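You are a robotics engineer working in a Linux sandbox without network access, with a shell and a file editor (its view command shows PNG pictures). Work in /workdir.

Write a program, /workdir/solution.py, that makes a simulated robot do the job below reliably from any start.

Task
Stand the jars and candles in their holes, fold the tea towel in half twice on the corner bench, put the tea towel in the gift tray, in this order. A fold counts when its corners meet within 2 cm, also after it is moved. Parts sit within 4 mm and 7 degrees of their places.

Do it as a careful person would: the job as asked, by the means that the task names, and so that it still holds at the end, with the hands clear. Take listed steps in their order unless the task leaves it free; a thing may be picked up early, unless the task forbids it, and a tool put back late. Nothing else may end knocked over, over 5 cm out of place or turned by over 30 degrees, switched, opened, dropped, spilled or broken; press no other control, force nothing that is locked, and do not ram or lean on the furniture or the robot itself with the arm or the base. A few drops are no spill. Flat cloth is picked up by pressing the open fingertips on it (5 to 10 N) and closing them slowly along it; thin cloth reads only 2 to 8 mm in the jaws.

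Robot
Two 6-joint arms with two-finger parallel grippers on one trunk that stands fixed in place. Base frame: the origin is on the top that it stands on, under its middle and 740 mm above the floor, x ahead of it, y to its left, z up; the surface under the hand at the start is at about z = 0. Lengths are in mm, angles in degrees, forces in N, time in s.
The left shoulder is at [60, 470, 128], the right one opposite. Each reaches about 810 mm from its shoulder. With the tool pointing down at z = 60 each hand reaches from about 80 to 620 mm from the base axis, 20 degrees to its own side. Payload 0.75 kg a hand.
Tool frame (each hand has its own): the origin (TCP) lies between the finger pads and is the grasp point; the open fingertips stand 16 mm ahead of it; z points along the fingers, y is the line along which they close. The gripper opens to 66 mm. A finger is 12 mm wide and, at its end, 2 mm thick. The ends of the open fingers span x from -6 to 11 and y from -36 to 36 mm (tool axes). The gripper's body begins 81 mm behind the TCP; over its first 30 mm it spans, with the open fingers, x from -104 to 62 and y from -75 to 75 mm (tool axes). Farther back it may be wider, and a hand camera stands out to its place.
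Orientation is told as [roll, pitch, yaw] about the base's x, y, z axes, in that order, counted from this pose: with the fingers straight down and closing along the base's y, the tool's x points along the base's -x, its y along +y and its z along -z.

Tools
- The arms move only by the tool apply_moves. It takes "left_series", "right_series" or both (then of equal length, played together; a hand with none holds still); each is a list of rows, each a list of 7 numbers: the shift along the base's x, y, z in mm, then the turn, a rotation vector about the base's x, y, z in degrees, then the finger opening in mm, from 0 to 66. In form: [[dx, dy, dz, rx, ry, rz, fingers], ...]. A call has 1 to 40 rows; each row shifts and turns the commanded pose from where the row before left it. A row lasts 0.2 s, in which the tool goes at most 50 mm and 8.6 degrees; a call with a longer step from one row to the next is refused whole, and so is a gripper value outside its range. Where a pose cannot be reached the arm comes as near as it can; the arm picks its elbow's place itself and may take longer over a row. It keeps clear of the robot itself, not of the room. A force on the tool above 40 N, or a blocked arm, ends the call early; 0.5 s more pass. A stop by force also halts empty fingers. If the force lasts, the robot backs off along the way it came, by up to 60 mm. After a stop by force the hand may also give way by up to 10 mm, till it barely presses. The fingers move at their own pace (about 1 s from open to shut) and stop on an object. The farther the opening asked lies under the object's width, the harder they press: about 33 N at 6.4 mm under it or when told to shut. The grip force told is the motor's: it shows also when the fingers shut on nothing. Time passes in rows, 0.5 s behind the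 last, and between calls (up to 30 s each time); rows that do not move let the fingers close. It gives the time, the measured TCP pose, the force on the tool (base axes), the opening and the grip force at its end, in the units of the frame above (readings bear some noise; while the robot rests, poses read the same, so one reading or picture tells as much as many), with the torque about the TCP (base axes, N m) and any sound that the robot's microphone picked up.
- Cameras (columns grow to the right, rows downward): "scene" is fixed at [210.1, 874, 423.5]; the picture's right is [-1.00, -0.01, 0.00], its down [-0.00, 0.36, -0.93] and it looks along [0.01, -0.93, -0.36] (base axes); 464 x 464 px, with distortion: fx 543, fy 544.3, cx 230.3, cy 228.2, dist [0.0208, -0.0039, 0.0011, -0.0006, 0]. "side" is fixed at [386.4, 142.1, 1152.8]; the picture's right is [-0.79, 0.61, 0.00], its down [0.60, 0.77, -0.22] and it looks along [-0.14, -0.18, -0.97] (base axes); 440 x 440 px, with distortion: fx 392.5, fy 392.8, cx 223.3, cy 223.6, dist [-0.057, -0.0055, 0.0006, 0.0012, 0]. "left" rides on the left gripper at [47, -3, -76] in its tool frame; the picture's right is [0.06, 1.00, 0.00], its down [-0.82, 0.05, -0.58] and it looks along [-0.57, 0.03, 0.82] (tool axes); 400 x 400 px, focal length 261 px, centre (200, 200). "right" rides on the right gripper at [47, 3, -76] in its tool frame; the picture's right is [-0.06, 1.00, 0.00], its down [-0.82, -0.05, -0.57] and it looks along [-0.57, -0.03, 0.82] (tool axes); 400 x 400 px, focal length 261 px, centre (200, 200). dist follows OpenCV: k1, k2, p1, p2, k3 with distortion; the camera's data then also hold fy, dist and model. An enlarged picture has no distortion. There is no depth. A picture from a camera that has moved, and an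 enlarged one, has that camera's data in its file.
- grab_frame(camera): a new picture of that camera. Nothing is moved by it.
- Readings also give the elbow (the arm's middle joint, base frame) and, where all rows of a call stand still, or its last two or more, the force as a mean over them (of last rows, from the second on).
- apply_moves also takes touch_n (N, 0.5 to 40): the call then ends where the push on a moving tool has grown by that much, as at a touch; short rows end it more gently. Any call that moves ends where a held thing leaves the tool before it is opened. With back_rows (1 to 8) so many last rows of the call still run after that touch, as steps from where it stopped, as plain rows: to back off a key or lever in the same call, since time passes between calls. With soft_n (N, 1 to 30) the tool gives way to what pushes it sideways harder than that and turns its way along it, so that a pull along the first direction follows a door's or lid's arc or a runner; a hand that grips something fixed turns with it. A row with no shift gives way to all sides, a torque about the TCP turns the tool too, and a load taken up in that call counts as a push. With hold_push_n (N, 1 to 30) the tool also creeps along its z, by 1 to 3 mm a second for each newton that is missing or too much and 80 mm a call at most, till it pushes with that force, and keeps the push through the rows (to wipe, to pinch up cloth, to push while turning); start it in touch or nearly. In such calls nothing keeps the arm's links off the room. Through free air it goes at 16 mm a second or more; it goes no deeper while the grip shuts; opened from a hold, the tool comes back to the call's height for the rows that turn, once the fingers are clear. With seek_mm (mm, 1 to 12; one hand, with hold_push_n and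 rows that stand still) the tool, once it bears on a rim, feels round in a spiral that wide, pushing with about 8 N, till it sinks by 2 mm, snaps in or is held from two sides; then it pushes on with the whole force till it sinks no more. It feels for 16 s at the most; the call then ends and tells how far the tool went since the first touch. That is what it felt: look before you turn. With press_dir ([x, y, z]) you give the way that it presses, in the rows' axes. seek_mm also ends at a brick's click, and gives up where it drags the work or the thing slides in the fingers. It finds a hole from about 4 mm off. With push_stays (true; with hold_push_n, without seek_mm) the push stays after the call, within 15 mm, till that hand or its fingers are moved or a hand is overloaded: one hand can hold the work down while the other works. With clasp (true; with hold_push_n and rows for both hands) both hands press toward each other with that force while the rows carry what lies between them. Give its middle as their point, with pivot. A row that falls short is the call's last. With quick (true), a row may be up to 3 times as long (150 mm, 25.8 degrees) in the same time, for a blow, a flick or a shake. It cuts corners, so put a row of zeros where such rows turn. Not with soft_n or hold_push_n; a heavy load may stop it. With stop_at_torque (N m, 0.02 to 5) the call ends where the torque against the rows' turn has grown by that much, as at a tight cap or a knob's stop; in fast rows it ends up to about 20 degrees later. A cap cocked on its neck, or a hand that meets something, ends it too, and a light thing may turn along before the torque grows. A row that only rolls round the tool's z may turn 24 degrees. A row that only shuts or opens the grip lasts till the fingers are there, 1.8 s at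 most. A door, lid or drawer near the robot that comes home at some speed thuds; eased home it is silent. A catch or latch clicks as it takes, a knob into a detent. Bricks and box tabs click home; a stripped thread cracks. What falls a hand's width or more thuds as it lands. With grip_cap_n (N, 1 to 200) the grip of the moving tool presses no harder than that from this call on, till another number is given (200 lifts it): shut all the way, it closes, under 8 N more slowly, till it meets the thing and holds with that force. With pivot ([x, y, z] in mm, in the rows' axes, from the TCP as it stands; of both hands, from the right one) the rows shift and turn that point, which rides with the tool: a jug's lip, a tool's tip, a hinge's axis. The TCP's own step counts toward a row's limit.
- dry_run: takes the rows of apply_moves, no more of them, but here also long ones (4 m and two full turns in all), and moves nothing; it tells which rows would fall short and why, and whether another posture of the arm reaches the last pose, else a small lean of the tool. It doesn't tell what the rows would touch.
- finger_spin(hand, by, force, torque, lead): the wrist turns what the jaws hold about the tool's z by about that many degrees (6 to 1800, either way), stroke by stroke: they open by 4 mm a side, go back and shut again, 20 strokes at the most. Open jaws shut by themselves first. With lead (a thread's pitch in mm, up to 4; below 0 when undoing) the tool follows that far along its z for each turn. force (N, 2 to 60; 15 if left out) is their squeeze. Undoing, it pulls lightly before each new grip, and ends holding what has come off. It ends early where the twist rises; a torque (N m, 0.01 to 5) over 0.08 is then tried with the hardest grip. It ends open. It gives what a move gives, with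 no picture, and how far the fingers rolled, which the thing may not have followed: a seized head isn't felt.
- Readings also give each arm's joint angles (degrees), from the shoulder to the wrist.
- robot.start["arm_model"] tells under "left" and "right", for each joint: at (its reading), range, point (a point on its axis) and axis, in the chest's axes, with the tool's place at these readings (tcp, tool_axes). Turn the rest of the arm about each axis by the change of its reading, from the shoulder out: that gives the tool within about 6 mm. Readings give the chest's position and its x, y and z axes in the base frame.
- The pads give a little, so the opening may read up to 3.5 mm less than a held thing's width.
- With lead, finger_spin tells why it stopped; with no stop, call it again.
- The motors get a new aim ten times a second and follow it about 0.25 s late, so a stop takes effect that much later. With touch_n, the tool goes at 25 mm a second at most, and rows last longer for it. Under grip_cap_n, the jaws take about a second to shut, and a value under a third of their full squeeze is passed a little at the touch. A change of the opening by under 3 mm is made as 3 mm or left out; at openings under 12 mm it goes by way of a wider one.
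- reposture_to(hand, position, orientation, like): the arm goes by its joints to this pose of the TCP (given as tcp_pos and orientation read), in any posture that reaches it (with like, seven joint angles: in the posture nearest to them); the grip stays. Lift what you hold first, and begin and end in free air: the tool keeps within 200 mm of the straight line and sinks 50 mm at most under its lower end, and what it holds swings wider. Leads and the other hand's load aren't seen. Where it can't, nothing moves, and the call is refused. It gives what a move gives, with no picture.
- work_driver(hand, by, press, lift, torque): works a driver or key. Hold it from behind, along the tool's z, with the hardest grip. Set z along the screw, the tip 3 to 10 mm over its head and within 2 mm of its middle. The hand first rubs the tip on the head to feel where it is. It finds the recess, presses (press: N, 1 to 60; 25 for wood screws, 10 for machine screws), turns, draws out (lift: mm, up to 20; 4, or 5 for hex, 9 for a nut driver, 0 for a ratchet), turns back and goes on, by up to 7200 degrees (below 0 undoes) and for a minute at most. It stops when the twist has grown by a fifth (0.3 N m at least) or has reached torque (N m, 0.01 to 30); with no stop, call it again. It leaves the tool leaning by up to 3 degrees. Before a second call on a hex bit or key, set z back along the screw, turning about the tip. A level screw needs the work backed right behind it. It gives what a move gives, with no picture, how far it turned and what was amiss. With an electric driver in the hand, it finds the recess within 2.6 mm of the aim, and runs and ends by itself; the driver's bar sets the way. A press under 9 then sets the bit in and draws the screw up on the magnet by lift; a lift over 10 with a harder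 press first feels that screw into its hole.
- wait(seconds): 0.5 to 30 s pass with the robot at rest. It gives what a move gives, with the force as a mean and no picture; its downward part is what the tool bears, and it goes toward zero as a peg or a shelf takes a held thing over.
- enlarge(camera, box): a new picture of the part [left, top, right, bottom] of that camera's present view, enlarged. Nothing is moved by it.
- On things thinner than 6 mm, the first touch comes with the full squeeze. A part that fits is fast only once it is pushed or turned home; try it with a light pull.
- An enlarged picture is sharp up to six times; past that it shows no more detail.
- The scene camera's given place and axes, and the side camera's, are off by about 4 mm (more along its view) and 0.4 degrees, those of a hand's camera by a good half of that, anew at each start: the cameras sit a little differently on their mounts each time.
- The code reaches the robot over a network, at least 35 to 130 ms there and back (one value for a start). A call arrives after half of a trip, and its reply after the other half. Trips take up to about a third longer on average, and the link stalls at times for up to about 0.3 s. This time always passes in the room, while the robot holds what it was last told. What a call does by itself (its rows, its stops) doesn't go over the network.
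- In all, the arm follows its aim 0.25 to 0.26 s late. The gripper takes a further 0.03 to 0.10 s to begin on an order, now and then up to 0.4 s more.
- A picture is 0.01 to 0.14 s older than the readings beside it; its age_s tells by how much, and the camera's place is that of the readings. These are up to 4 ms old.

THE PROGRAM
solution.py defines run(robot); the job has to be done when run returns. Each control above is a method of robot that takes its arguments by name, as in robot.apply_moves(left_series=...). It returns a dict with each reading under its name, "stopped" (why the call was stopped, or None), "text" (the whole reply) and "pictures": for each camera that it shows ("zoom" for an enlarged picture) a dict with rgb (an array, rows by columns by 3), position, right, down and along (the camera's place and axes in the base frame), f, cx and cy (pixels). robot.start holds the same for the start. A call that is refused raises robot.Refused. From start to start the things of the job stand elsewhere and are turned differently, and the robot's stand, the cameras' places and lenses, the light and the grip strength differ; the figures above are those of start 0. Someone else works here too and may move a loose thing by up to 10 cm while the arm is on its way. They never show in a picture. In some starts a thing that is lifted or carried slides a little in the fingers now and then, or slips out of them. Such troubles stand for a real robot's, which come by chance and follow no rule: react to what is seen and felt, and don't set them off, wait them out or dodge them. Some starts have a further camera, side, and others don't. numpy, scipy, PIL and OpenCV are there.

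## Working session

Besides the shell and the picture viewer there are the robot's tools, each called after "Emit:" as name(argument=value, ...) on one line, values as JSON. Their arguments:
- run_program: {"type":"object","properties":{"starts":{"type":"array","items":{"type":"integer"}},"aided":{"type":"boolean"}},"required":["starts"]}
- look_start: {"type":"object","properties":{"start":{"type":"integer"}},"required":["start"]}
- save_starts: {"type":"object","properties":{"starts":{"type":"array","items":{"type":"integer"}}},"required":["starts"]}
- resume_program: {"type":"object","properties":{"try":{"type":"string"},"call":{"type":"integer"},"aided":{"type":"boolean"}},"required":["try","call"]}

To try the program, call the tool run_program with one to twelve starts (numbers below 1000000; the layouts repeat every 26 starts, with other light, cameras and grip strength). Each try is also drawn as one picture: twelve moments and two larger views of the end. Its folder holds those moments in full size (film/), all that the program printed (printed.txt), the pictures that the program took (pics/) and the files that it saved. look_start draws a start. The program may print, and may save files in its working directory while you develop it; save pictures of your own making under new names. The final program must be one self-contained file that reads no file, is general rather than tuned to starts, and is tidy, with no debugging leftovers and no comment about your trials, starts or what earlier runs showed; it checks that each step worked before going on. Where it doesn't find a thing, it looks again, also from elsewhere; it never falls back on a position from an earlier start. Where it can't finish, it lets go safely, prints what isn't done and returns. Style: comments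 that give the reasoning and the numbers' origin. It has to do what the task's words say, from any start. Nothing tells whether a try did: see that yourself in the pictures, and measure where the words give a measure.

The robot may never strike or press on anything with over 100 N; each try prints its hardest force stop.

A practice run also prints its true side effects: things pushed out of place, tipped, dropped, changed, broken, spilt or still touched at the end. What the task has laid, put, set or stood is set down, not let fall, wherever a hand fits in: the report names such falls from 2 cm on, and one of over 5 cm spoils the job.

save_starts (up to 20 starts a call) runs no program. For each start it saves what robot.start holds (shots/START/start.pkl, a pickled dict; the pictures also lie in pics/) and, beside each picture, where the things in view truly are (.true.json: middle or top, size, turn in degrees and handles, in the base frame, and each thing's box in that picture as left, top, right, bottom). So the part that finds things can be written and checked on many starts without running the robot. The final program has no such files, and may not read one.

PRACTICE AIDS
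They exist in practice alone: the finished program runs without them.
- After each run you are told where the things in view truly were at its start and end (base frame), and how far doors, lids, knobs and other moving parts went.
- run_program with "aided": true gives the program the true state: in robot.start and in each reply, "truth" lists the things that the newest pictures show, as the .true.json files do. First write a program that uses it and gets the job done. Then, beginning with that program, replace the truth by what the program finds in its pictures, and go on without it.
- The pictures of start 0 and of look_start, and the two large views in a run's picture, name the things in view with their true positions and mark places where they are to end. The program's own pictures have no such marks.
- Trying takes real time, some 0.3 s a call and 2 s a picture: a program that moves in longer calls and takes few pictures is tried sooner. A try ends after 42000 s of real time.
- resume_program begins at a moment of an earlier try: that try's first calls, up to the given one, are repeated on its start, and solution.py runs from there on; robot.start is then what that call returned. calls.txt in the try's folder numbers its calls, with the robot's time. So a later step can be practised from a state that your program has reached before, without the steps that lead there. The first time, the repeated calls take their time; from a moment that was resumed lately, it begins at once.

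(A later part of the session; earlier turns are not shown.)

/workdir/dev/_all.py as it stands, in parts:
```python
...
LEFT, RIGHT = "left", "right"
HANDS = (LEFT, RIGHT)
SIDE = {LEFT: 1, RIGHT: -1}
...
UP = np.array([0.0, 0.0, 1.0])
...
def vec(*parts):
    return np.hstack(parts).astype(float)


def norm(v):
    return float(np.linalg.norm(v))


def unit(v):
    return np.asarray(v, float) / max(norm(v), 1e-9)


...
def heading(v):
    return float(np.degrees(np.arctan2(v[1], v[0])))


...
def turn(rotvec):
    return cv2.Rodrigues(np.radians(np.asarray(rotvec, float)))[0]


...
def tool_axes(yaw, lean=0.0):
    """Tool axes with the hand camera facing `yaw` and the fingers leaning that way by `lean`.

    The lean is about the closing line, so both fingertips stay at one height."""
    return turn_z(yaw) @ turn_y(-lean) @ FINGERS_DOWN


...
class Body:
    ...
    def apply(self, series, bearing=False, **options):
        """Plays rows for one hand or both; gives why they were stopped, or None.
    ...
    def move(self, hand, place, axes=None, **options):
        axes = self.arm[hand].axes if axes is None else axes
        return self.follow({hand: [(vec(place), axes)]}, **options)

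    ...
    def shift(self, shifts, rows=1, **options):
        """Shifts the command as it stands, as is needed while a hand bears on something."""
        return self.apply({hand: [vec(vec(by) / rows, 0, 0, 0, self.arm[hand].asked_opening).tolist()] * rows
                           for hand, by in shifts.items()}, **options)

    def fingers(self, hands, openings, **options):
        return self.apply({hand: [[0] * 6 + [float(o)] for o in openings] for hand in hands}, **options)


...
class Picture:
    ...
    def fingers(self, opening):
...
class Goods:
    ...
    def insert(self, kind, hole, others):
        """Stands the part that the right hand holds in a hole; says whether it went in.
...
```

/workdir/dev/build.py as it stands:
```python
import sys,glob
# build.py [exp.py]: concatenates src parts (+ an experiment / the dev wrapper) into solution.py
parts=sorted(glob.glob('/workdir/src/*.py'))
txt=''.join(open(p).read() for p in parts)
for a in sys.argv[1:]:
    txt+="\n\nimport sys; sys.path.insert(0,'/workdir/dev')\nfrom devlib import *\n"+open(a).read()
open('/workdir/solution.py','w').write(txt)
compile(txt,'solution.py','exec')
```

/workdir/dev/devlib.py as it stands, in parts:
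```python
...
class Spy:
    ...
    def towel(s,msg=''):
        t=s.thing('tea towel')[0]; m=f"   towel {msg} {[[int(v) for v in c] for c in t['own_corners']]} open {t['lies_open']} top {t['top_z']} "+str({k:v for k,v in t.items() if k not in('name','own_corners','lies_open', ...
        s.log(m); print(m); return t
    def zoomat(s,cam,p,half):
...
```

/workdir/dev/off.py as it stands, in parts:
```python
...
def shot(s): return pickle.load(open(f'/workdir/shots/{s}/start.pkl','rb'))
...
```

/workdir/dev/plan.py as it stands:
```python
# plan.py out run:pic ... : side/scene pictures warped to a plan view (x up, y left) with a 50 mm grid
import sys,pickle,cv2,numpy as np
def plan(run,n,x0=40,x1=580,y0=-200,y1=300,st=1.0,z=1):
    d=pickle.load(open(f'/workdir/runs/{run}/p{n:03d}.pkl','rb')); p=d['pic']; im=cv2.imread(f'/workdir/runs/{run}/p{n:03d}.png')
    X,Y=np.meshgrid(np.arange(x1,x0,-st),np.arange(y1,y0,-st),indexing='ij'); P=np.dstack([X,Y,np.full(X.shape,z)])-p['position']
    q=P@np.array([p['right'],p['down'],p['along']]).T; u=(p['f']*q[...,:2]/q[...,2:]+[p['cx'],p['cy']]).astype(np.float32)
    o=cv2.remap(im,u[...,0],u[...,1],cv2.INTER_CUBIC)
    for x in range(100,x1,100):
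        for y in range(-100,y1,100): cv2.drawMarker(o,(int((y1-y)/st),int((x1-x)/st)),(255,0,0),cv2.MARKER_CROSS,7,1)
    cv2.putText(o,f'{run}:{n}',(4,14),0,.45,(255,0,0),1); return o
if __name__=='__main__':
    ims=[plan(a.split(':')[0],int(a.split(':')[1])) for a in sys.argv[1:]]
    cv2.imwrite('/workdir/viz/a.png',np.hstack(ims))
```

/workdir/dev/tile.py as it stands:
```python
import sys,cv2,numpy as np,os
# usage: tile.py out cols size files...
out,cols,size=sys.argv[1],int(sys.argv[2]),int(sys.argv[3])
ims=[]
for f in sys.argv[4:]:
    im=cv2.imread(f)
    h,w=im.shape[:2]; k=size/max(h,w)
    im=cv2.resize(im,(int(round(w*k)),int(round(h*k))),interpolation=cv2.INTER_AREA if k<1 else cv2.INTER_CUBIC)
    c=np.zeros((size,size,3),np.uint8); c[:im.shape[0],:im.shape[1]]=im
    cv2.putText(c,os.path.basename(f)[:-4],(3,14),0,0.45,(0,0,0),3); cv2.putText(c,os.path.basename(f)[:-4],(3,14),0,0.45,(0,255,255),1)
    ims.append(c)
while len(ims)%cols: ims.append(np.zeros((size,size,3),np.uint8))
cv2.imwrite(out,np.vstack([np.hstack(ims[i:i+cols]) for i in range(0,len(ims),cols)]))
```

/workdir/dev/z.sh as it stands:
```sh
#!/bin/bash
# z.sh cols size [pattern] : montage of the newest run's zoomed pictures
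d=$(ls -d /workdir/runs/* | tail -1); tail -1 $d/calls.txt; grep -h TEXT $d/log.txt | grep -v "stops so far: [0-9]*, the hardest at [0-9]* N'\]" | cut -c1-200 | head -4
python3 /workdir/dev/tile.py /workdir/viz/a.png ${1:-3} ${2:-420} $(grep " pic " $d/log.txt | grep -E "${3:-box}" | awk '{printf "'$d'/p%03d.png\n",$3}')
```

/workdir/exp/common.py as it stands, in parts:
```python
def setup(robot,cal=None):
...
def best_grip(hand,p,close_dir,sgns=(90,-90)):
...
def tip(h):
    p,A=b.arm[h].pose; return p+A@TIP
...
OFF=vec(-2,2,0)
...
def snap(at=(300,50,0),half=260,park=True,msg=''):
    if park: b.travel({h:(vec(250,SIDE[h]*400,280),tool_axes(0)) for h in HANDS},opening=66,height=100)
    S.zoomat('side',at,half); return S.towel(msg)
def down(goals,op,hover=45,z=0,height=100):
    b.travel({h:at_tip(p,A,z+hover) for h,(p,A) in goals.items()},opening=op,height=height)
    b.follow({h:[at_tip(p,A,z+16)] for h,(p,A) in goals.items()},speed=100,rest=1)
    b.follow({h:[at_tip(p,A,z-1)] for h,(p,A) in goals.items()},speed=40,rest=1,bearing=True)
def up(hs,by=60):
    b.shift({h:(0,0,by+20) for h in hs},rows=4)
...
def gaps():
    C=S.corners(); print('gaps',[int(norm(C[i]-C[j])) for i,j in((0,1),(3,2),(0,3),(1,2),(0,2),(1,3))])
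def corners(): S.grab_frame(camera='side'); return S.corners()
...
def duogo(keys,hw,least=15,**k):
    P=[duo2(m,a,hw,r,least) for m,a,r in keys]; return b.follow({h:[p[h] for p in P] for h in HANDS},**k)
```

View /workdir/viz/a.png

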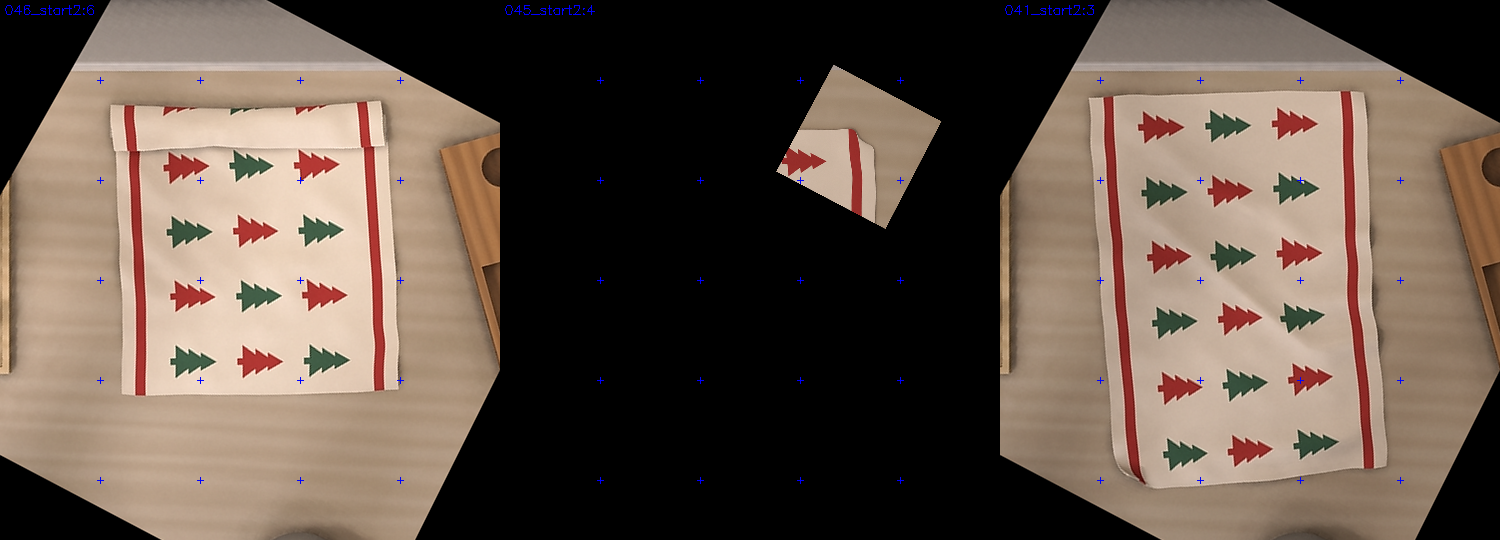

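```bash
cd /workdir && python3 - <<'E'
import sys; sys.path.insert(0,'dev')
from off import *
for s in range(0,26,2):
    p=shot(s)['pictures']['scene']; print(s,np.round(p['position']),np.round(p['along'],2),round(p['f']),end=' | ')
E
cat > exp/f1.py <<'E'
def run(robot):
    setup(robot,'010_start2'); C=corners(); y0=55
    n=unit(vec((C[1]-C[2])[:2],0)); d=np.cross(n,UP); m=vec(((C[1]+C[2])/2)[:2],0)-OFF+195*d+4*n
    P={LEFT:m+118*n,RIGHT:m-118*n}; op=60
    a=heading(P[LEFT]-P[RIGHT])-90; down({h:(P[h],tool_axes(a-90*SIDE[h],8)) for h in HANDS},op); b.fingers(HANDS,[op]*3,hold_push_n=8)
    S.zoomat('scene',P[LEFT]+vec(0,15,10),55)
    for os_ in ([56,52],[48,44],[40,36],[32,28],[24,20],[16,12],[0]):
        b.fingers(HANDS,os_,hold_push_n=8); S.zoomat('scene',P[LEFT]+vec(0,15,10),55)
        print(os_[-1],'draw',(corners()-C)@d,vec([(tip(h)-m)@d for h in HANDS]),L.opening,R.opening)
    for z in (30,60):
        b.shift({h:(0,0,35) for h in HANDS},rows=3); S.zoomat('scene',tip(LEFT)+vec(0,15,-10),55); print('draw',(corners()-C)@d,tip(LEFT),tip(RIGHT))
    hw=118
    duogo([((360,y0,140),0,0),((360,y0,215),0,0),((400,y0,215),0,0)],hw,speed=110,rest=4); S.zoomat('scene',(400,y0+120,110),130); S.towel(); print(tip(LEFT),tip(RIGHT))
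    duogo([((420,y0,183),0,0),((385,y0,148),0,0),((310,y0,80),0,0),((255,y0,35),0,-10),((215,y0,14),0,-25)],hw,speed=100,rest=2)
    b.fingers(HANDS,[24]); duogo([((195,y0,40),0,-25),((195,y0,100),0,0)],hw,speed=100); snap(); gaps()
E
python3 dev/build.py exp/common.py exp/f1.py
```

```text
0 [210. 874. 424.] [ 0.01 -0.93 -0.36] 543 | 2 [350. 929. 353.] [-0.12 -0.95 -0.28] 620 | 4 [486. 773. 565.] [-0.26 -0.82 -0.51] 525 | 6 [-210.  994.  690.] [ 0.41 -0.8  -0.43] 620 | 8 [326. 835. 419.] [-0.08 -0.93 -0.35] 598 | 10 [250. 927. 386.] [ 0.08 -0.95 -0.31] 620 | 12 [-563.  387.  547.] [ 0.85 -0.37 -0.38] 440 | 14 [377. 966. 402.] [-0.16 -0.94 -0.3 ] 596 | 16 [244. 898. 414.] [ 0.04 -0.94 -0.34] 620 | 18 [ 530. 1103.  377.] [-0.2  -0.96 -0.21] 620 | 20 [ 626. 1121.  550.] [-0.27 -0.9  -0.35] 620 | 22 [ 389. 1172.  495.] [-0.11 -0.94 -0.31] 620 | 24 [211. 896. 372.] [ 0.08 -0.95 -0.29] 620 | 
```

Emit:
resume_program(try="runs/046_start2", call=87, aided=true)

```text
start 2: the program ran to its end; ended at 194 s after 42 calls; force stops 0; side effects: none; picture: runs/050_start2/film.png
truly, at the start (base frame, mm): gift tray middle [317.0, -305.0, 12.0], turned -74.0 degrees; jam jar middle [256.0, 394.0, 33.0], turned -90.0 degrees; jam jar middle [330.0, 394.0, 33.0], turned -90.0 degrees; jam jar middle [404.0, 394.0, 33.0], turned -90.0 degrees; beeswax candle middle [256.0, 326.0, 41.0], turned -90.0 degrees; beeswax candle middle [352.0, 326.0, 41.0], turned -94.0 degrees; beeswax candle middle [404.0, 326.0, 41.0], turned -90.0 degrees; tea towel middle [339.0, 25.0, 21.0], its own corners [[338.0, 142.0, 2.0], [279.0, 7.0, 2.0], [370.0, -80.0, 1.0], [404.0, 107.0, 1.0]], 23% lying open; corner bench top [300.0, 28.0, 0.0], turned -90.0 degrees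; gift tray top [262.0, -320.0, 6.0], turned -74.0 degrees; plywood goods board middle [330.0, 362.0, 5.0], turned -90.0 degrees
truly, at the end (base frame, mm): gift tray middle [317.0, -305.0, 12.0], turned -74.0 degrees; jam jar middle [256.0, 394.0, 33.0], turned -90.0 degrees; jam jar middle [330.0, 394.0, 33.0], turned -90.0 degrees; jam jar middle [404.0, 394.0, 33.0], turned -90.0 degrees; beeswax candle middle [256.0, 326.0, 41.0], turned -90.0 degrees; beeswax candle middle [352.0, 326.0, 41.0], turned -94.0 degrees; beeswax candle middle [404.0, 326.0, 41.0], turned -90.0 degrees; tea towel middle [288.0, 53.0, 3.0], its own corners [[379.0, 202.0, 1.0], [389.0, 174.0, 1.0], [368.0, -100.0, 5.0], [382.0, -70.0, 1.0]], 52% lying open; corner bench top [300.0, 28.0, 0.0], turned -90.0 degrees; gift tray top [262.0, -320.0, 6.0], turned -74.0 degrees; plywood goods board middle [330.0, 362.0, 5.0], turned -90.0 degrees; green t-shirt middle [379.0, 560.0, 35.0], its own corners (two of the hem, then the upper outer ends) [[281.0, 538.0, 2.0], [371.0, 525.0, 1.0], [450.0, 489.0, 1.0], [344.0, 658.0, 1.0]], the middle of its top edge [476.0, 599.0, 8.0], 22% lying open
52 draw [-2.  3.  6.  0.] [0.2 1.8] 50.4 50.4
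44 draw [-4.  6.  9. -0.] [-0.8  2.1] 42.9 43.2
36 draw [-6. 10. 14. -1.] [-1.1  2.2] 34.3 35.1
28 draw [-8. 15. 18. -4.] [-0.2  2. ] 26.3 26.8
20 draw [-9. 19. 24. -5.] [-0.5  1.9] 19.0 19.0
12 draw [-12.   17.6  67.7  -6. ] [1.2 2.1] 11.4 13.0
0 draw [-14.   17.6  67.7  -6. ] [4.7 5.6] 2.9 3.4
draw [-18.   17.6  67.6  -7. ] [384.1 159.6  12.4] [390.1 -72.7   9.5]
draw [-20.   17.6  67.6 -10.1] [385.2 158.1  46.7] [391.1 -71.5  39.5]
   towel  [[415, 198, 49], [409, 168, 15], [405, -106, 49], [399, -63, 57]] open 0.09 top 229.0 
[400.6 171.6 211.1] [398.7 -62.9 208.8]
   towel  [[379, 202, 1], [389, 174, 1], [368, -100, 5], [382, -70, 1]] open 0.52 top 22.0 
gaps [29, 33, 272, 274, 302, 244]
```

```bash
cd /workdir && dev/z.sh 4 380
```

```text
129 193.9 s enlarge
   TEXT ['stopped in row 2 (left hand): the held thing left the tool; the commanded pose is now the measured one']
```

View /workdir/viz/a.png

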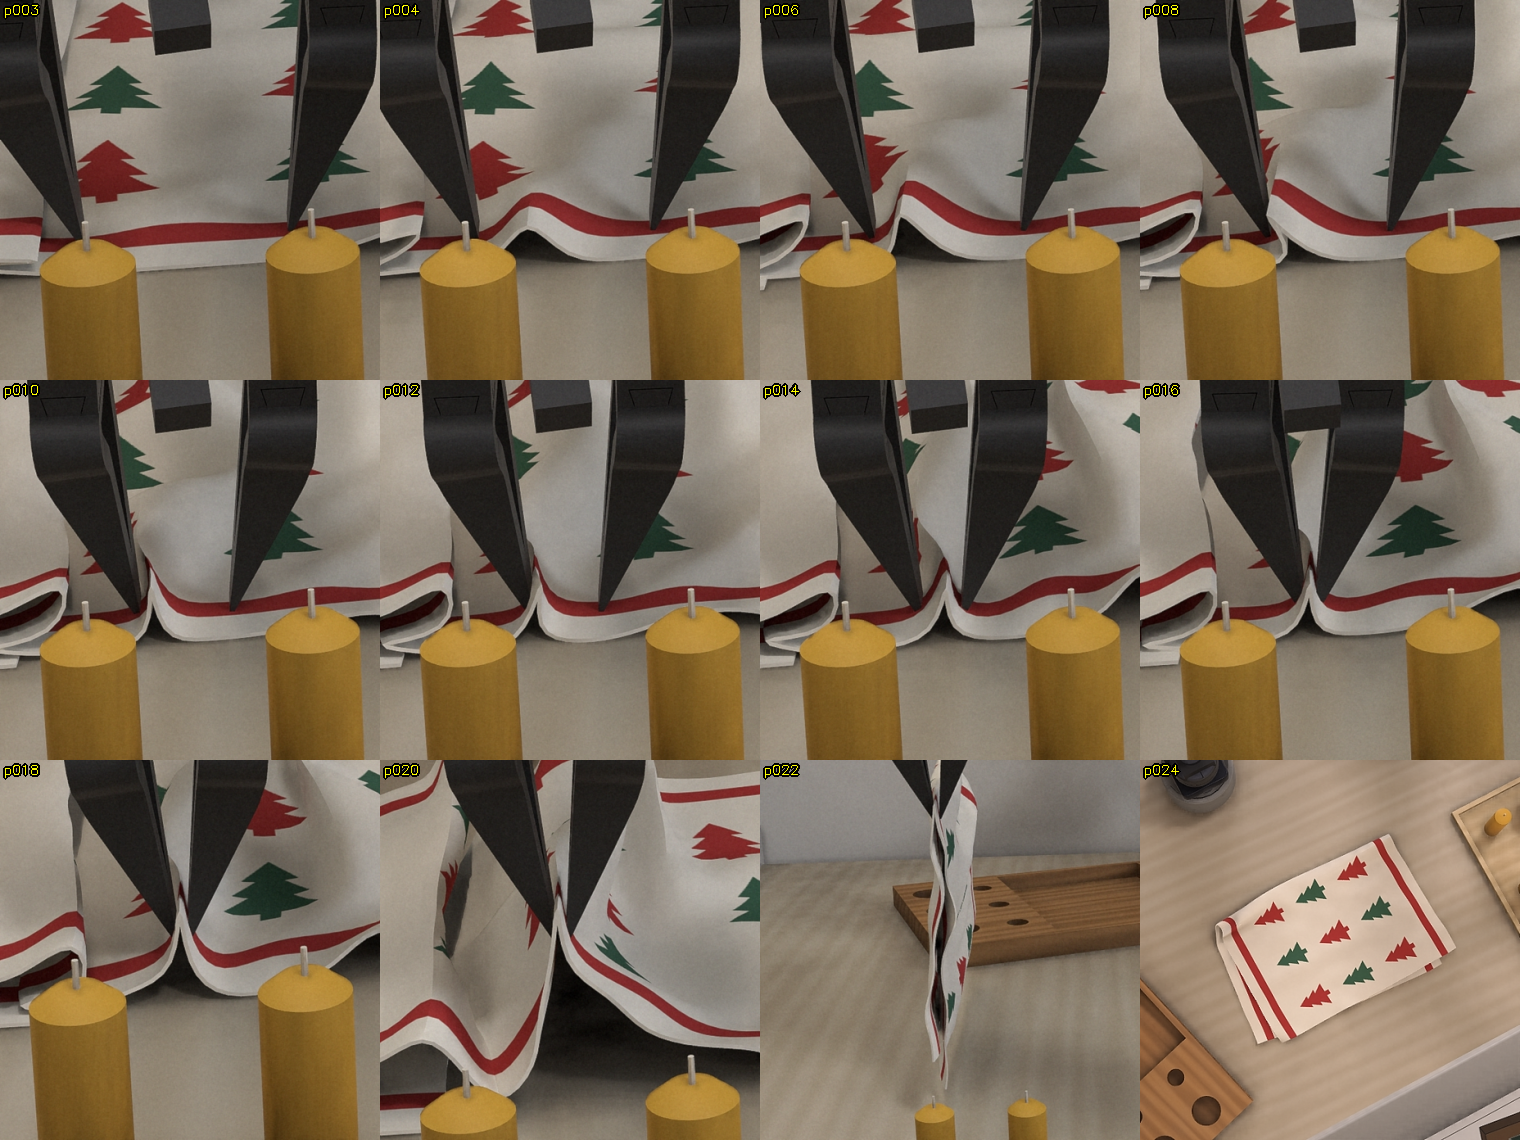

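```bash
cd /workdir && python3 - <<'E'
import cv2,numpy as np
o=[]
for n,box in ((4,(0,170,400,330)),(6,(0,170,400,330)),(10,(0,170,400,330)),(20,(0,120,400,380))):
    im=cv2.imread(f'runs/050_start2/p{n:03d}.png'); s=im.shape[0]/400; b=[int(v*s) for v in box]
    o.append(cv2.resize(im[b[1]:b[3],b[0]:b[2]],(800,2*(box[3]-box[1])),interpolation=cv2.INTER_CUBIC))
print(im.shape)
a=np.vstack(o[:3]); c=np.zeros_like(a); c[:o[3].shape[0]]=o[3]
cv2.imwrite('viz/a.png',np.clip(np.hstack([a,c])*1.3,0,255).astype(np.uint8))
E
```

```text
(464, 464, 3)
```

View /workdir/viz/a.png

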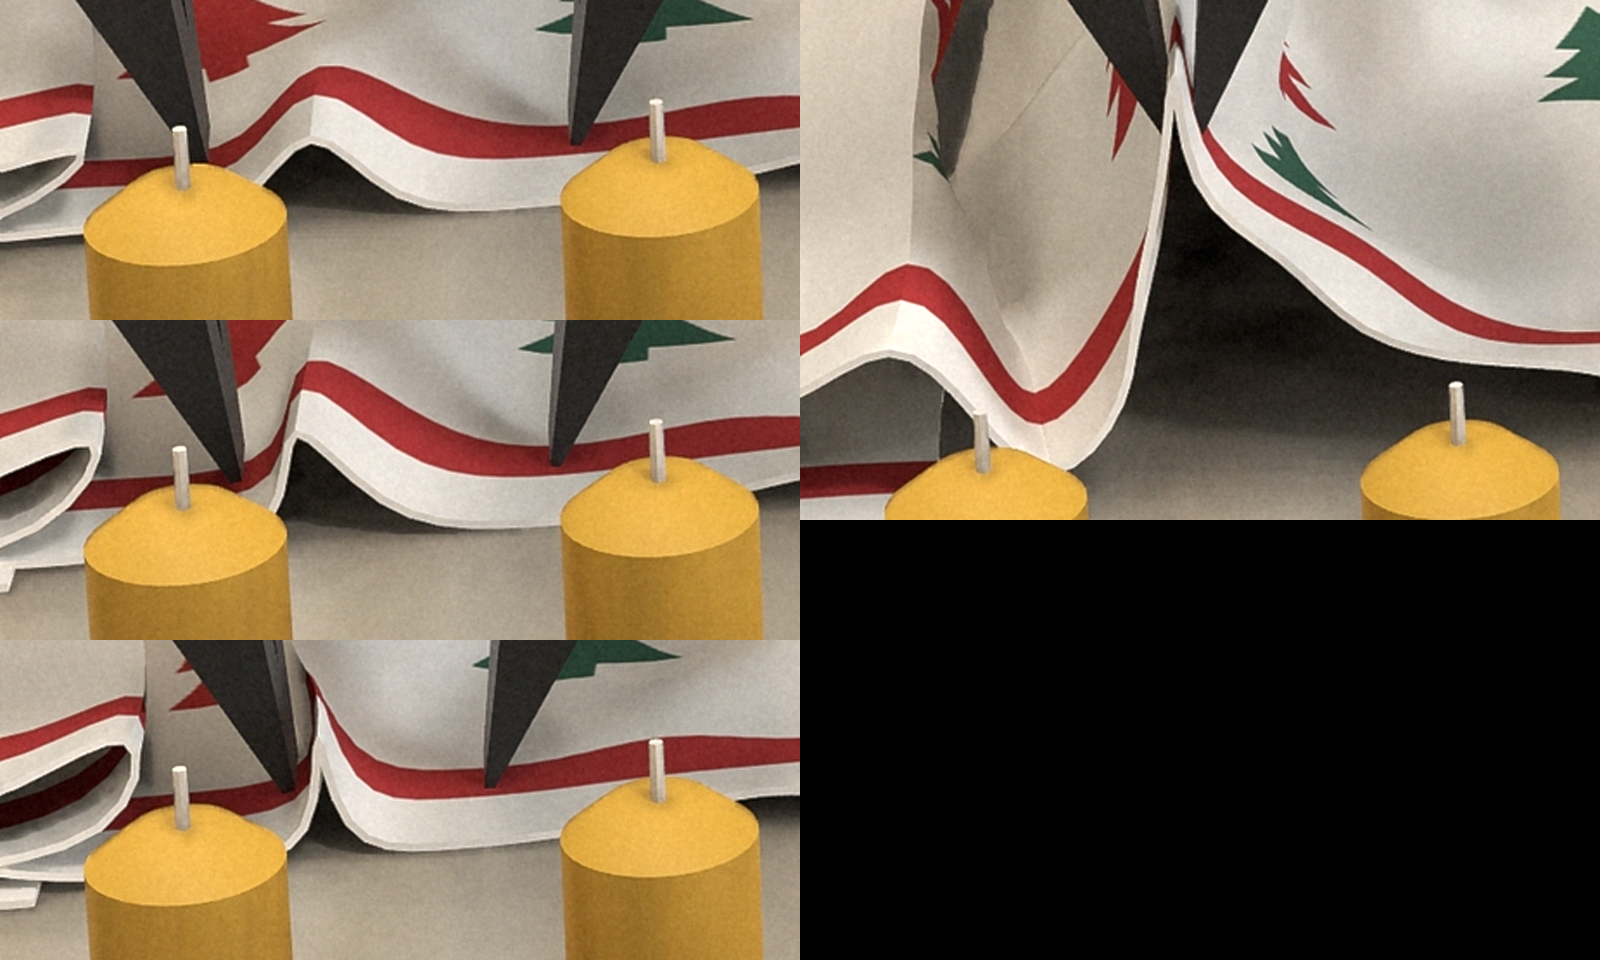

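```bash
cd /workdir && cat > dev/grid.py <<'E'
import sys; sys.path.insert(0,'/workdir/dev')
from plan import *
def trees(run,n,z=2):
    im=plan(run,n,st=0.5,z=z).astype(float)+3; B,G,R=im[...,0],im[...,1],im[...,2]
    ink=((np.log(R/G)>0.6)|(np.log(R/G)<-0.05))&(R+G+B>60)&(B<200)
    k,lab,st,c=cv2.connectedComponentsWithStats(ink.astype(np.uint8))
    return np.array([(580-c[i][1]*.5,300-c[i][0]*.5) for i in range(1,k) if 350<st[i,4]/4<900 and max(st[i,2:4])<130])
def report(run,n):
    P=trees(run,n); P=P[np.argsort(P[:,0])]; rows=[P[i:i+3][np.argsort(P[i:i+3,1])] for i in range(0,len(P)-2,3)]
    np.set_printoptions(precision=1,suppress=True); R=np.array(rows)
    print(run,n,len(P),'row tilt',np.array([np.degrees(np.arctan2(r[0,0]-r[2,0],r[2,1]-r[0,1])) for r in R]),'row len',np.linalg.norm(R[:,0]-R[:,2],axis=1))
    D=np.diff(R,axis=0); print('   col tilt',np.degrees(np.arctan2(D[...,1],D[...,0])).mean(1),'len',np.linalg.norm(D,axis=2).ravel())
if __name__=='__main__':
    for a in sys.argv[1:]: report(a.split(':')[0],int(a.split(':')[1]))
E
last(){ echo $1_start2:$(grep " pic " runs/$1_start2/log.txt | grep "side', 'box" | tail -1 | awk '{print $3}'); }
python3 dev/grid.py 046_start2:6 $(last 048) $(last 049) $(last 050) $(last 041) $(last 035) $(last 036); python3 dev/plan.py $(last 048) $(last 050) $(last 036)
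```

```text
046_start2 6 12 row tilt [0.5 0.5 0.8 0.8] row len [133.4 131.9 131.8 130.3]
   col tilt [1.  3.  3.4] len [65.3 65.4 65.2 64.9 65.2 64.3 65.3 65.  65.1]
048_start2 6 9 row tilt [1.9 3.2 3.1] row len [133.8 131.7 133.3]
   col tilt [3.5 3.6] len [64.9 64.2 61.7 65.6 65.6 65.8]
049_start2 6 9 row tilt [1.9 3.7 3.4] row len [132.2 132.7 133. ]
   col tilt [3.8 4. ] len [64.1 64.5 60.1 64.8 64.9 65.5]
050_start2 24 9 row tilt [1.3 1.2 0.6] row len [131.3 131.9 133.1]
   col tilt [2.2 1.6] len [64.7 65.6 65.1 65.  65.2 66.2]
041_start2 3 18 row tilt [4.6 4.1 2.1 1.6 1.9 1.7] row len [130.7 130.6 127.9 130.  131.9 133.8]
   col tilt [4.6 5.5 4.6 3.3 2. ] len [65.5 66.4 66.6 61.4 66.2 65.8 64.2 62.  65.5 64.9 65.4 64.2 64.8 65.1
 65.4]
035_start2 5 15 row tilt [-0.1 -1.  -0.9  0.3  1. ] row len [130.8 128.7 129.2 130.3 132.2]
   col tilt [1.6 3.6 3.2 1.8] len [63.7 65.9 65.8 65.6 62.  65.4 66.  65.6 63.4 66.3 66.  64.6]
036_start2 5 9 row tilt [2.4 3.1 3.9] row len [132.7 132.1 133.5]
   col tilt [5.  4.7] len [65.6 65.  64.  66.3 65.6 64.5]
```

View /workdir/viz/a.png

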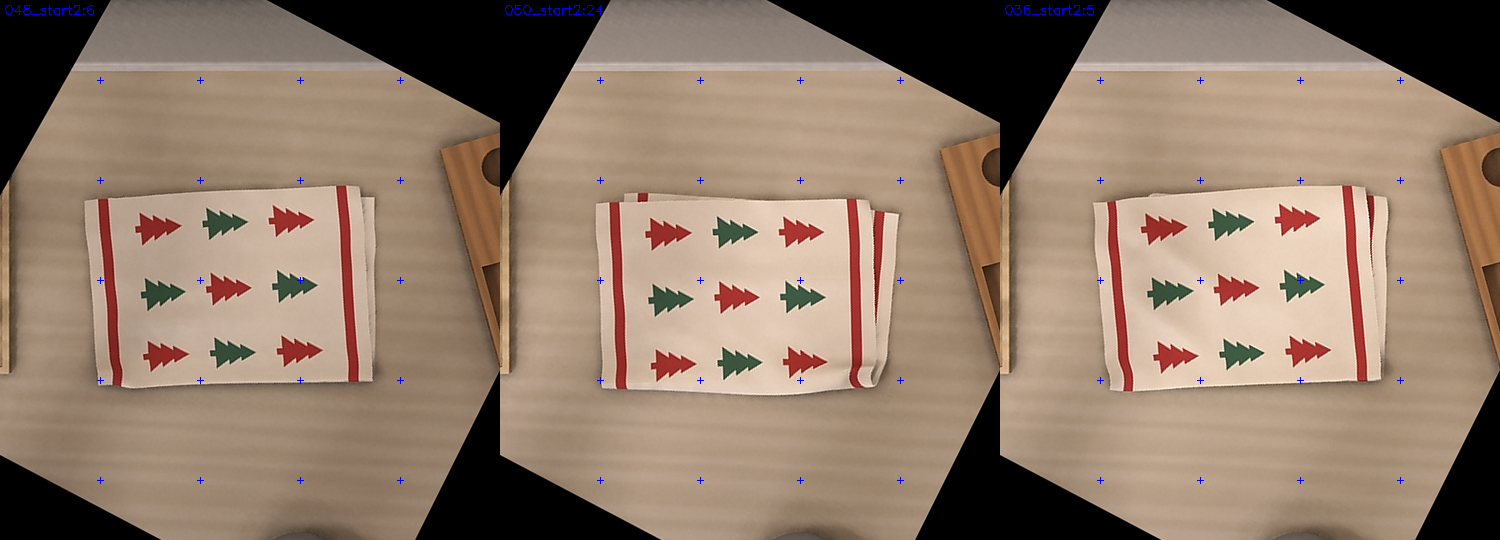

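```bash
cd /workdir
cat > exp/f1.py <<'E'
def slide(h,anchor,out,op0=28,op1=12,push=4):
    # anchor finger at `anchor`, the other one op0 further in (against `out`)
    A=best_grip(h,anchor,heading(out)); mid=anchor-out*(op0/2+1)-OFF; C=corners()
    down({h:(mid,A)},op0); b.fingers([h],[op0]*3,hold_push_n=push); t0=tip(h)
    ops=list(range(op0-4,op1-1,-4))
    st=b.apply({h:[vec(out*2,0,0,0,o).tolist() for o in ops]+[[0]*6+[op1]]},hold_push_n=push); C1=corners()
    S.zoomat('side',anchor,70); t1=tip(h); up([h]); C2=corners()
    print('slide',t0,t1,b.arm[h].opening,st,'\n',(C1-C)[:,:2].ravel(),'\n',(C2-C)[:,:2].ravel()); gaps()
def run(robot):
    setup(robot,'010_start2'); C=corners()
    slide(RIGHT,vec(335,-88,0),vec(0,-1,0)); snap()
E
python3 dev/build.py exp/common.py exp/f1.py
```

```text
(no output)
```

Emit:
resume_program(try="runs/050_start2", call=129, aided=true)

```text
start 2: the program ran to its end; ended at 209 s after 14 calls; force stops 0; side effects: none; picture: runs/051_start2/film.png
truly, at the start (base frame, mm): gift tray middle [317.0, -305.0, 12.0], turned -74.0 degrees; jam jar middle [256.0, 394.0, 33.0], turned -90.0 degrees; jam jar middle [330.0, 394.0, 33.0], turned -90.0 degrees; jam jar middle [404.0, 394.0, 33.0], turned -90.0 degrees; beeswax candle middle [256.0, 326.0, 41.0], turned -90.0 degrees; beeswax candle middle [352.0, 326.0, 41.0], turned -94.0 degrees; beeswax candle middle [404.0, 326.0, 41.0], turned -90.0 degrees; tea towel middle [339.0, 25.0, 21.0], its own corners [[338.0, 142.0, 2.0], [279.0, 7.0, 2.0], [370.0, -80.0, 1.0], [404.0, 107.0, 1.0]], 23% lying open; corner bench top [300.0, 28.0, 0.0], turned -90.0 degrees; gift tray top [262.0, -320.0, 6.0], turned -74.0 degrees; plywood goods board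 middle [330.0, 362.0, 5.0], turned -90.0 degrees
truly, at the end (base frame, mm): gift tray middle [317.0, -305.0, 12.0], turned -74.0 degrees; jam jar middle [256.0, 394.0, 33.0], turned -90.0 degrees; jam jar middle [330.0, 394.0, 33.0], turned -90.0 degrees; jam jar middle [404.0, 394.0, 33.0], turned -90.0 degrees; beeswax candle middle [256.0, 326.0, 41.0], turned -90.0 degrees; beeswax candle middle [352.0, 326.0, 41.0], turned -94.0 degrees; beeswax candle middle [404.0, 326.0, 41.0], turned -90.0 degrees; tea towel middle [290.0, 38.0, 3.0], its own corners [[388.0, 183.0, 1.0], [397.0, 154.0, 1.0], [361.0, -121.0, 5.0], [377.0, -90.0, 1.0]], 53% lying open; corner bench top [300.0, 28.0, 0.0], turned -90.0 degrees; gift tray top [262.0, -320.0, 6.0], turned -74.0 degrees; plywood goods board middle [330.0, 362.0, 5.0], turned -90.0 degrees; green t-shirt middle [379.0, 560.0, 35.0], its own corners (two of the hem, then the upper outer ends) [[281.0, 538.0, 2.0], [371.0, 525.0, 1.0], [450.0, 489.0, 1.0], [344.0, 658.0, 1.0]], the middle of its top edge [476.0, 599.0, 8.0], 22% lying open
slide [338.1 -75.1   2.7] [335.8 -81.9   2.8] 10.4 None 
 [  6. -14.   5. -14.  -3. -13.  -2. -14.] 
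 [  9. -19.   8. -20.  -7. -21.  -5. -20.]
gaps [30, 35, 273, 277, 305, 244]
   towel  [[388, 183, 1], [397, 154, 1], [361, -121, 5], [377, -90, 1]] open 0.53 top 19.0
```

```bash
cd /workdir && cat runs/051_start2/printed.txt; dev/z.sh 2 500
```

```text
slide [338.1 -75.1   2.7] [335.8 -81.9   2.8] 10.4 None 
 [  6. -14.   5. -14.  -3. -13.  -2. -14.] 
 [  9. -19.   8. -20.  -7. -21.  -5. -20.]
gaps [30, 35, 273, 277, 305, 244]
   towel  [[388, 183, 1], [397, 154, 1], [361, -121, 5], [377, -90, 1]] open 0.53 top 19.0 
143 208.5 s enlarge
```

View /workdir/viz/a.png

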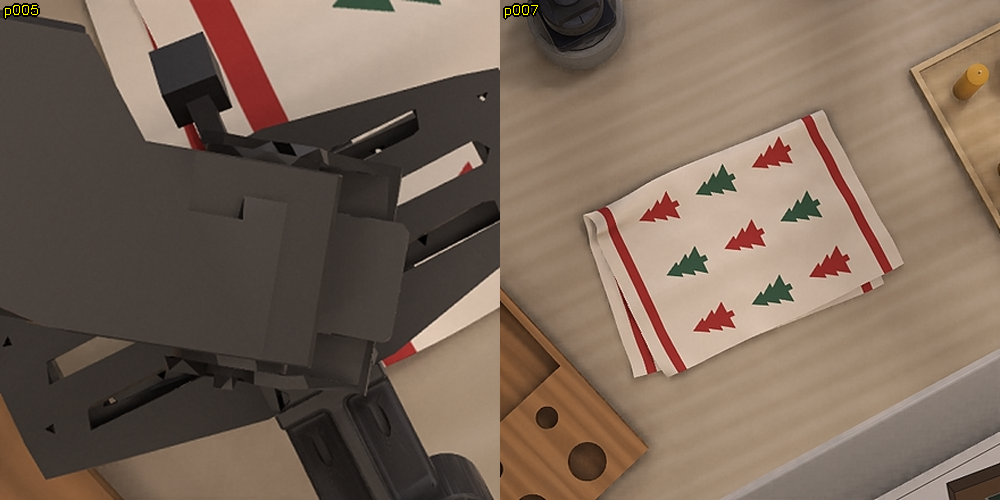

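```bash
cd /workdir && cat > exp/f1.py <<'E'
def slide(h,anchor,out,op0=28,op1=16,push=6,dz=2.0):
    # anchor finger at `anchor`, the other one op0 further in (against `out`)
    A=best_grip(h,anchor,heading(out)); mid=anchor-out*(op0/2+1)-OFF; C=corners(); ax=np.cross(UP,out); tilt=lambda o:np.degrees(dz/(o+2))
    down({h:(mid,turn(ax*tilt(op0))@A)},op0); b.fingers([h],[op0]*3,hold_push_n=push); t0=tip(h)
    ops=list(range(op0-4,op1-1,-4))
    st=b.apply({h:[vec(out*2,ax*(tilt(o)-tilt(o+4)),o).tolist() for o in ops]+[[0]*6+[op1]]},hold_push_n=push); C1=corners()
    t1=tip(h); b.move(h,b.arm[h].place+40*UP); C2=corners()
    print('slide',dz,t0,t1,b.arm[h].opening,st,(C1-C)[2:,:2].ravel(),(C2-C)[2:,:2].ravel()); gaps()
def run(robot):
    setup(robot,'010_start2')
    for dz in (2,3,4):
        C=corners(); slide(RIGHT,vec(C[2][:2],0)+vec(-25,10,0),vec(0,-1,0),dz=dz)
    snap(); C=corners(); p=vec(C[2][:2],0)+vec(-25,10,0)-OFF
    down({RIGHT:(p,tool_axes(90,15))},0); b.fingers([RIGHT],[0]*3,hold_push_n=6,push_stays=True)
    down({LEFT:(vec(C[0][:2],0)+vec(-40,-30,0),tool_axes(-90,0))},0); b.fingers([LEFT],[0]*3,hold_push_n=3); t0=tip(LEFT)
    b.shift({LEFT:(0,16,0)},rows=4,hold_push_n=3); print('pull',tip(LEFT)-t0,L.force,(corners()-C)[:,:2].ravel()); up(HANDS); snap()
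E
python3 dev/build.py exp/common.py exp/f1.py
```

```text
(no output)
```

Emit:
resume_program(try="runs/050_start2", call=129, aided=true)

```text
start 2: the program ran to its end; ended at 246 s after 47 calls; force stops 0; side effects: none; picture: runs/052_start2/film.png
truly, at the start (base frame, mm): gift tray middle [317.0, -305.0, 12.0], turned -74.0 degrees; jam jar middle [256.0, 394.0, 33.0], turned -90.0 degrees; jam jar middle [330.0, 394.0, 33.0], turned -90.0 degrees; jam jar middle [404.0, 394.0, 33.0], turned -90.0 degrees; beeswax candle middle [256.0, 326.0, 41.0], turned -90.0 degrees; beeswax candle middle [352.0, 326.0, 41.0], turned -94.0 degrees; beeswax candle middle [404.0, 326.0, 41.0], turned -90.0 degrees; tea towel middle [339.0, 25.0, 21.0], its own corners [[338.0, 142.0, 2.0], [279.0, 7.0, 2.0], [370.0, -80.0, 1.0], [404.0, 107.0, 1.0]], 23% lying open; corner bench top [300.0, 28.0, 0.0], turned -90.0 degrees; gift tray top [262.0, -320.0, 6.0], turned -74.0 degrees; plywood goods board middle [330.0, 362.0, 5.0], turned -90.0 degrees
truly, at the end (base frame, mm): gift tray middle [317.0, -305.0, 12.0], turned -74.0 degrees; jam jar middle [256.0, 394.0, 33.0], turned -90.0 degrees; jam jar middle [330.0, 394.0, 33.0], turned -90.0 degrees; jam jar middle [404.0, 394.0, 33.0], turned -90.0 degrees; beeswax candle middle [256.0, 326.0, 41.0], turned -90.0 degrees; beeswax candle middle [352.0, 326.0, 41.0], turned -94.0 degrees; beeswax candle middle [404.0, 326.0, 41.0], turned -90.0 degrees; tea towel middle [287.0, 61.0, 3.0], its own corners [[376.0, 212.0, 1.0], [384.0, 180.0, 1.0], [367.0, -94.0, 8.0], [386.0, -62.0, 1.0]], 52% lying open; corner bench top [300.0, 28.0, 0.0], turned -90.0 degrees; gift tray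 top [262.0, -320.0, 6.0], turned -74.0 degrees; plywood goods board middle [330.0, 362.0, 5.0], turned -90.0 degrees; green t-shirt middle [379.0, 560.0, 35.0], its own corners (two of the hem, then the upper outer ends) [[281.0, 538.0, 2.0], [371.0, 525.0, 1.0], [450.0, 489.0, 1.0], [344.0, 658.0, 1.0]], the middle of its top edge [476.0, 599.0, 8.0], 22% lying open
slide 2 [346.2 -77.2   3.5] [346.5 -79.2   3.2] 15.6 None [ 2.  5.  0. -7.] [-1.  1. -1. -8.]
gaps [21, 25, 273, 273, 294, 252]
slide 3 [344.4 -77.2   3.9] [344.4 -80.7   4.1] 16.1 None [0. 2. 0. 0.] [-2. -1.  0.  0.]
gaps [21, 27, 273, 275, 295, 252]
slide 4 [343.9 -77.4   4.6] [344.4 -80.3   4.6] 16.1 None [2. 3. 0. 0.] [1. 0. 0. 0.]
gaps [21, 27, 273, 275, 295, 252]
   towel  [[383, 195, 1], [389, 174, 1], [366, -100, 6], [381, -78, 1]] open 0.52 top 19.0 
pull [-2.4 11.5  0.2] [ 4.1 -7.4  7.4] [-3. 12. -3.  7.  0.  3.  1. 10.]
   towel  [[376, 212, 1], [384, 180, 1], [367, -94, 8], [386, -62, 1]] open 0.52 top 18.0
```

```bash
cd /workdir && dev/z.sh 2 500
```

```text
176 245.8 s enlarge
```

View /workdir/viz/a.png

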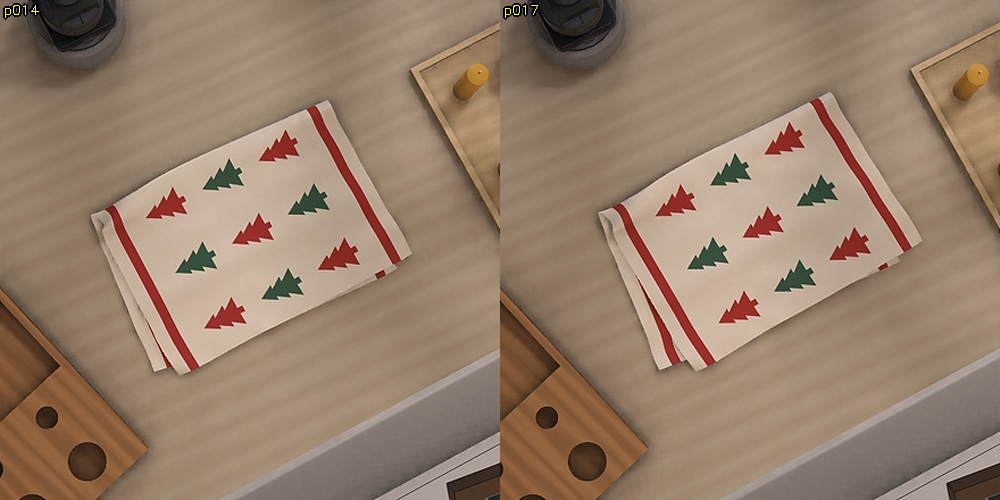

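```bash
cd /workdir
cat >> exp/common.py <<'E'
def slide(h,anchor,out,op0=28,op1=16,push=6,dz=2.0):
    # anchor finger at `anchor`, the other one op0 further in (against `out`)
    A=best_grip(h,anchor,heading(out)); mid=anchor-out*(op0/2+1)-OFF; C=corners(); ax=np.cross(UP,out); tilt=lambda o:np.degrees(dz/(o+2))
    down({h:(mid,turn(ax*tilt(op0))@A)},op0,height=50,z=2); b.fingers([h],[op0]*3,hold_push_n=push)
    ops=list(range(op0-4,op1-1,-4))
    st=b.apply({h:[vec(out*2,ax*(tilt(o)-tilt(o+4)),o).tolist() for o in ops]+[[0]*6+[op1]]},hold_push_n=push)
    b.move(h,b.arm[h].place+40*UP); C2=corners()
    print('slide',h[0],dz,push,op0,op1,'out',int(heading(out)),'moved',np.round((C2-C)@out),st or ''); gaps()
def flat(v): return vec(v[:2],0)
def align1(dzs,push=6,tol=6):
    for dz in dzs:
        C=corners(); opts=[]
        for t,u,t2,u2,h in ((0,1,3,2,LEFT),(3,2,0,1,RIGHT)):
            side=unit(flat(C[u]-C[u2])); free=np.cross(side,UP)*SIDE[h]
            opts+=[((C[u]-C[t])@n,h,flat(C[u]),n,o) for n,o in ((side,free),(free,side))]
        g,h,c,n,o=max(opts,key=lambda x:x[0])
        if g<tol: break
        st=int(np.clip(4*round((g-2)/4),4,12)); slide(h,c-30*o-n*max(3,g-16),n,16+st,16,push,dz)
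E
cat > exp/f1.py <<'E'
def run(robot):
    setup(robot,'010_start2'); align1([1.5,1.5,1.0,2,1.5,1.5,1.5]); snap()
E
python3 dev/build.py exp/common.py exp/f1.py
```

```text
(no output)
```

Emit:
resume_program(try="runs/050_start2", call=129, aided=true)

```text
start 2: the program ran to its end; ended at 240 s after 49 calls; force stops 0; side effects: none; picture: runs/053_start2/film.png
truly, at the start (base frame, mm): gift tray middle [317.0, -305.0, 12.0], turned -74.0 degrees; jam jar middle [256.0, 394.0, 33.0], turned -90.0 degrees; jam jar middle [330.0, 394.0, 33.0], turned -90.0 degrees; jam jar middle [404.0, 394.0, 33.0], turned -90.0 degrees; beeswax candle middle [256.0, 326.0, 41.0], turned -90.0 degrees; beeswax candle middle [352.0, 326.0, 41.0], turned -94.0 degrees; beeswax candle middle [404.0, 326.0, 41.0], turned -90.0 degrees; tea towel middle [339.0, 25.0, 21.0], its own corners [[338.0, 142.0, 2.0], [279.0, 7.0, 2.0], [370.0, -80.0, 1.0], [404.0, 107.0, 1.0]], 23% lying open; corner bench top [300.0, 28.0, 0.0], turned -90.0 degrees; gift tray top [262.0, -320.0, 6.0], turned -74.0 degrees; plywood goods board middle [330.0, 362.0, 5.0], turned -90.0 degrees
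truly, at the end (base frame, mm): gift tray middle [317.0, -305.0, 12.0], turned -74.0 degrees; jam jar middle [256.0, 394.0, 33.0], turned -90.0 degrees; jam jar middle [330.0, 394.0, 33.0], turned -90.0 degrees; jam jar middle [404.0, 394.0, 33.0], turned -90.0 degrees; beeswax candle middle [256.0, 326.0, 41.0], turned -90.0 degrees; beeswax candle middle [352.0, 326.0, 41.0], turned -94.0 degrees; beeswax candle middle [404.0, 326.0, 41.0], turned -90.0 degrees; tea towel middle [293.0, 33.0, 3.0], its own corners [[407.0, 158.0, 4.0], [397.0, 157.0, 1.0], [362.0, -113.0, 2.0], [369.0, -114.0, 1.0]], 50% lying open; corner bench top [300.0, 28.0, 0.0], turned -90.0 degrees; gift tray top [262.0, -320.0, 6.0], turned -74.0 degrees; plywood goods board middle [330.0, 362.0, 5.0], turned -90.0 degrees; green t-shirt middle [379.0, 560.0, 35.0], its own corners (two of the hem, then the upper outer ends) [[281.0, 538.0, 2.0], [371.0, 525.0, 1.0], [450.0, 489.0, 1.0], [344.0, 658.0, 1.0]], the middle of its top edge [476.0, 599.0, 8.0], 22% lying open
slide r 1.5 6 28 16 out -94 moved [ 9.  2.  3. 11.] 
gaps [21, 27, 274, 276, 296, 253]
slide r 1.5 6 28 16 out -95 moved [10.  4.  4. 11.] 
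gaps [14, 20, 274, 276, 290, 260]
slide r 1.0 6 28 16 out -96 moved [7. 3. 2. 7.] stopped in row 4 (right hand): the held thing left the tool; the commanded pose is now the measured one
gaps [10, 16, 274, 275, 286, 264]
slide r 2 6 24 16 out -96 moved [6. 3. 3. 6.] 
gaps [8, 14, 274, 276, 282, 267]
slide r 1.5 6 24 16 out -97 moved [9. 5. 1. 9.] stopped in row 3 (right hand): the held thing left the tool; the commanded pose is now the measured one
gaps [10, 7, 274, 272, 274, 272]
   towel  [[407, 158, 4], [397, 157, 1], [362, -113, 2], [369, -114, 1]] open 0.5 top 24.0
```

```bash
cd /workdir && dev/z.sh 2 500; head -4 runs/053_start2/printed.txt
```

```text
178 240.1 s enlarge
   TEXT ['stopped in row 4 (right hand): the held thing left the tool; the commanded pose is now the measured one']
   TEXT ['stopped in row 3 (right hand): the held thing left the tool; the commanded pose is now the measured one']
slide r 1.5 6 28 16 out -94 moved [ 9.  2.  3. 11.] 
gaps [21, 27, 274, 276, 296, 253]
slide r 1.5 6 28 16 out -95 moved [10.  4.  4. 11.] 
gaps [14, 20, 274, 276, 290, 260]
```

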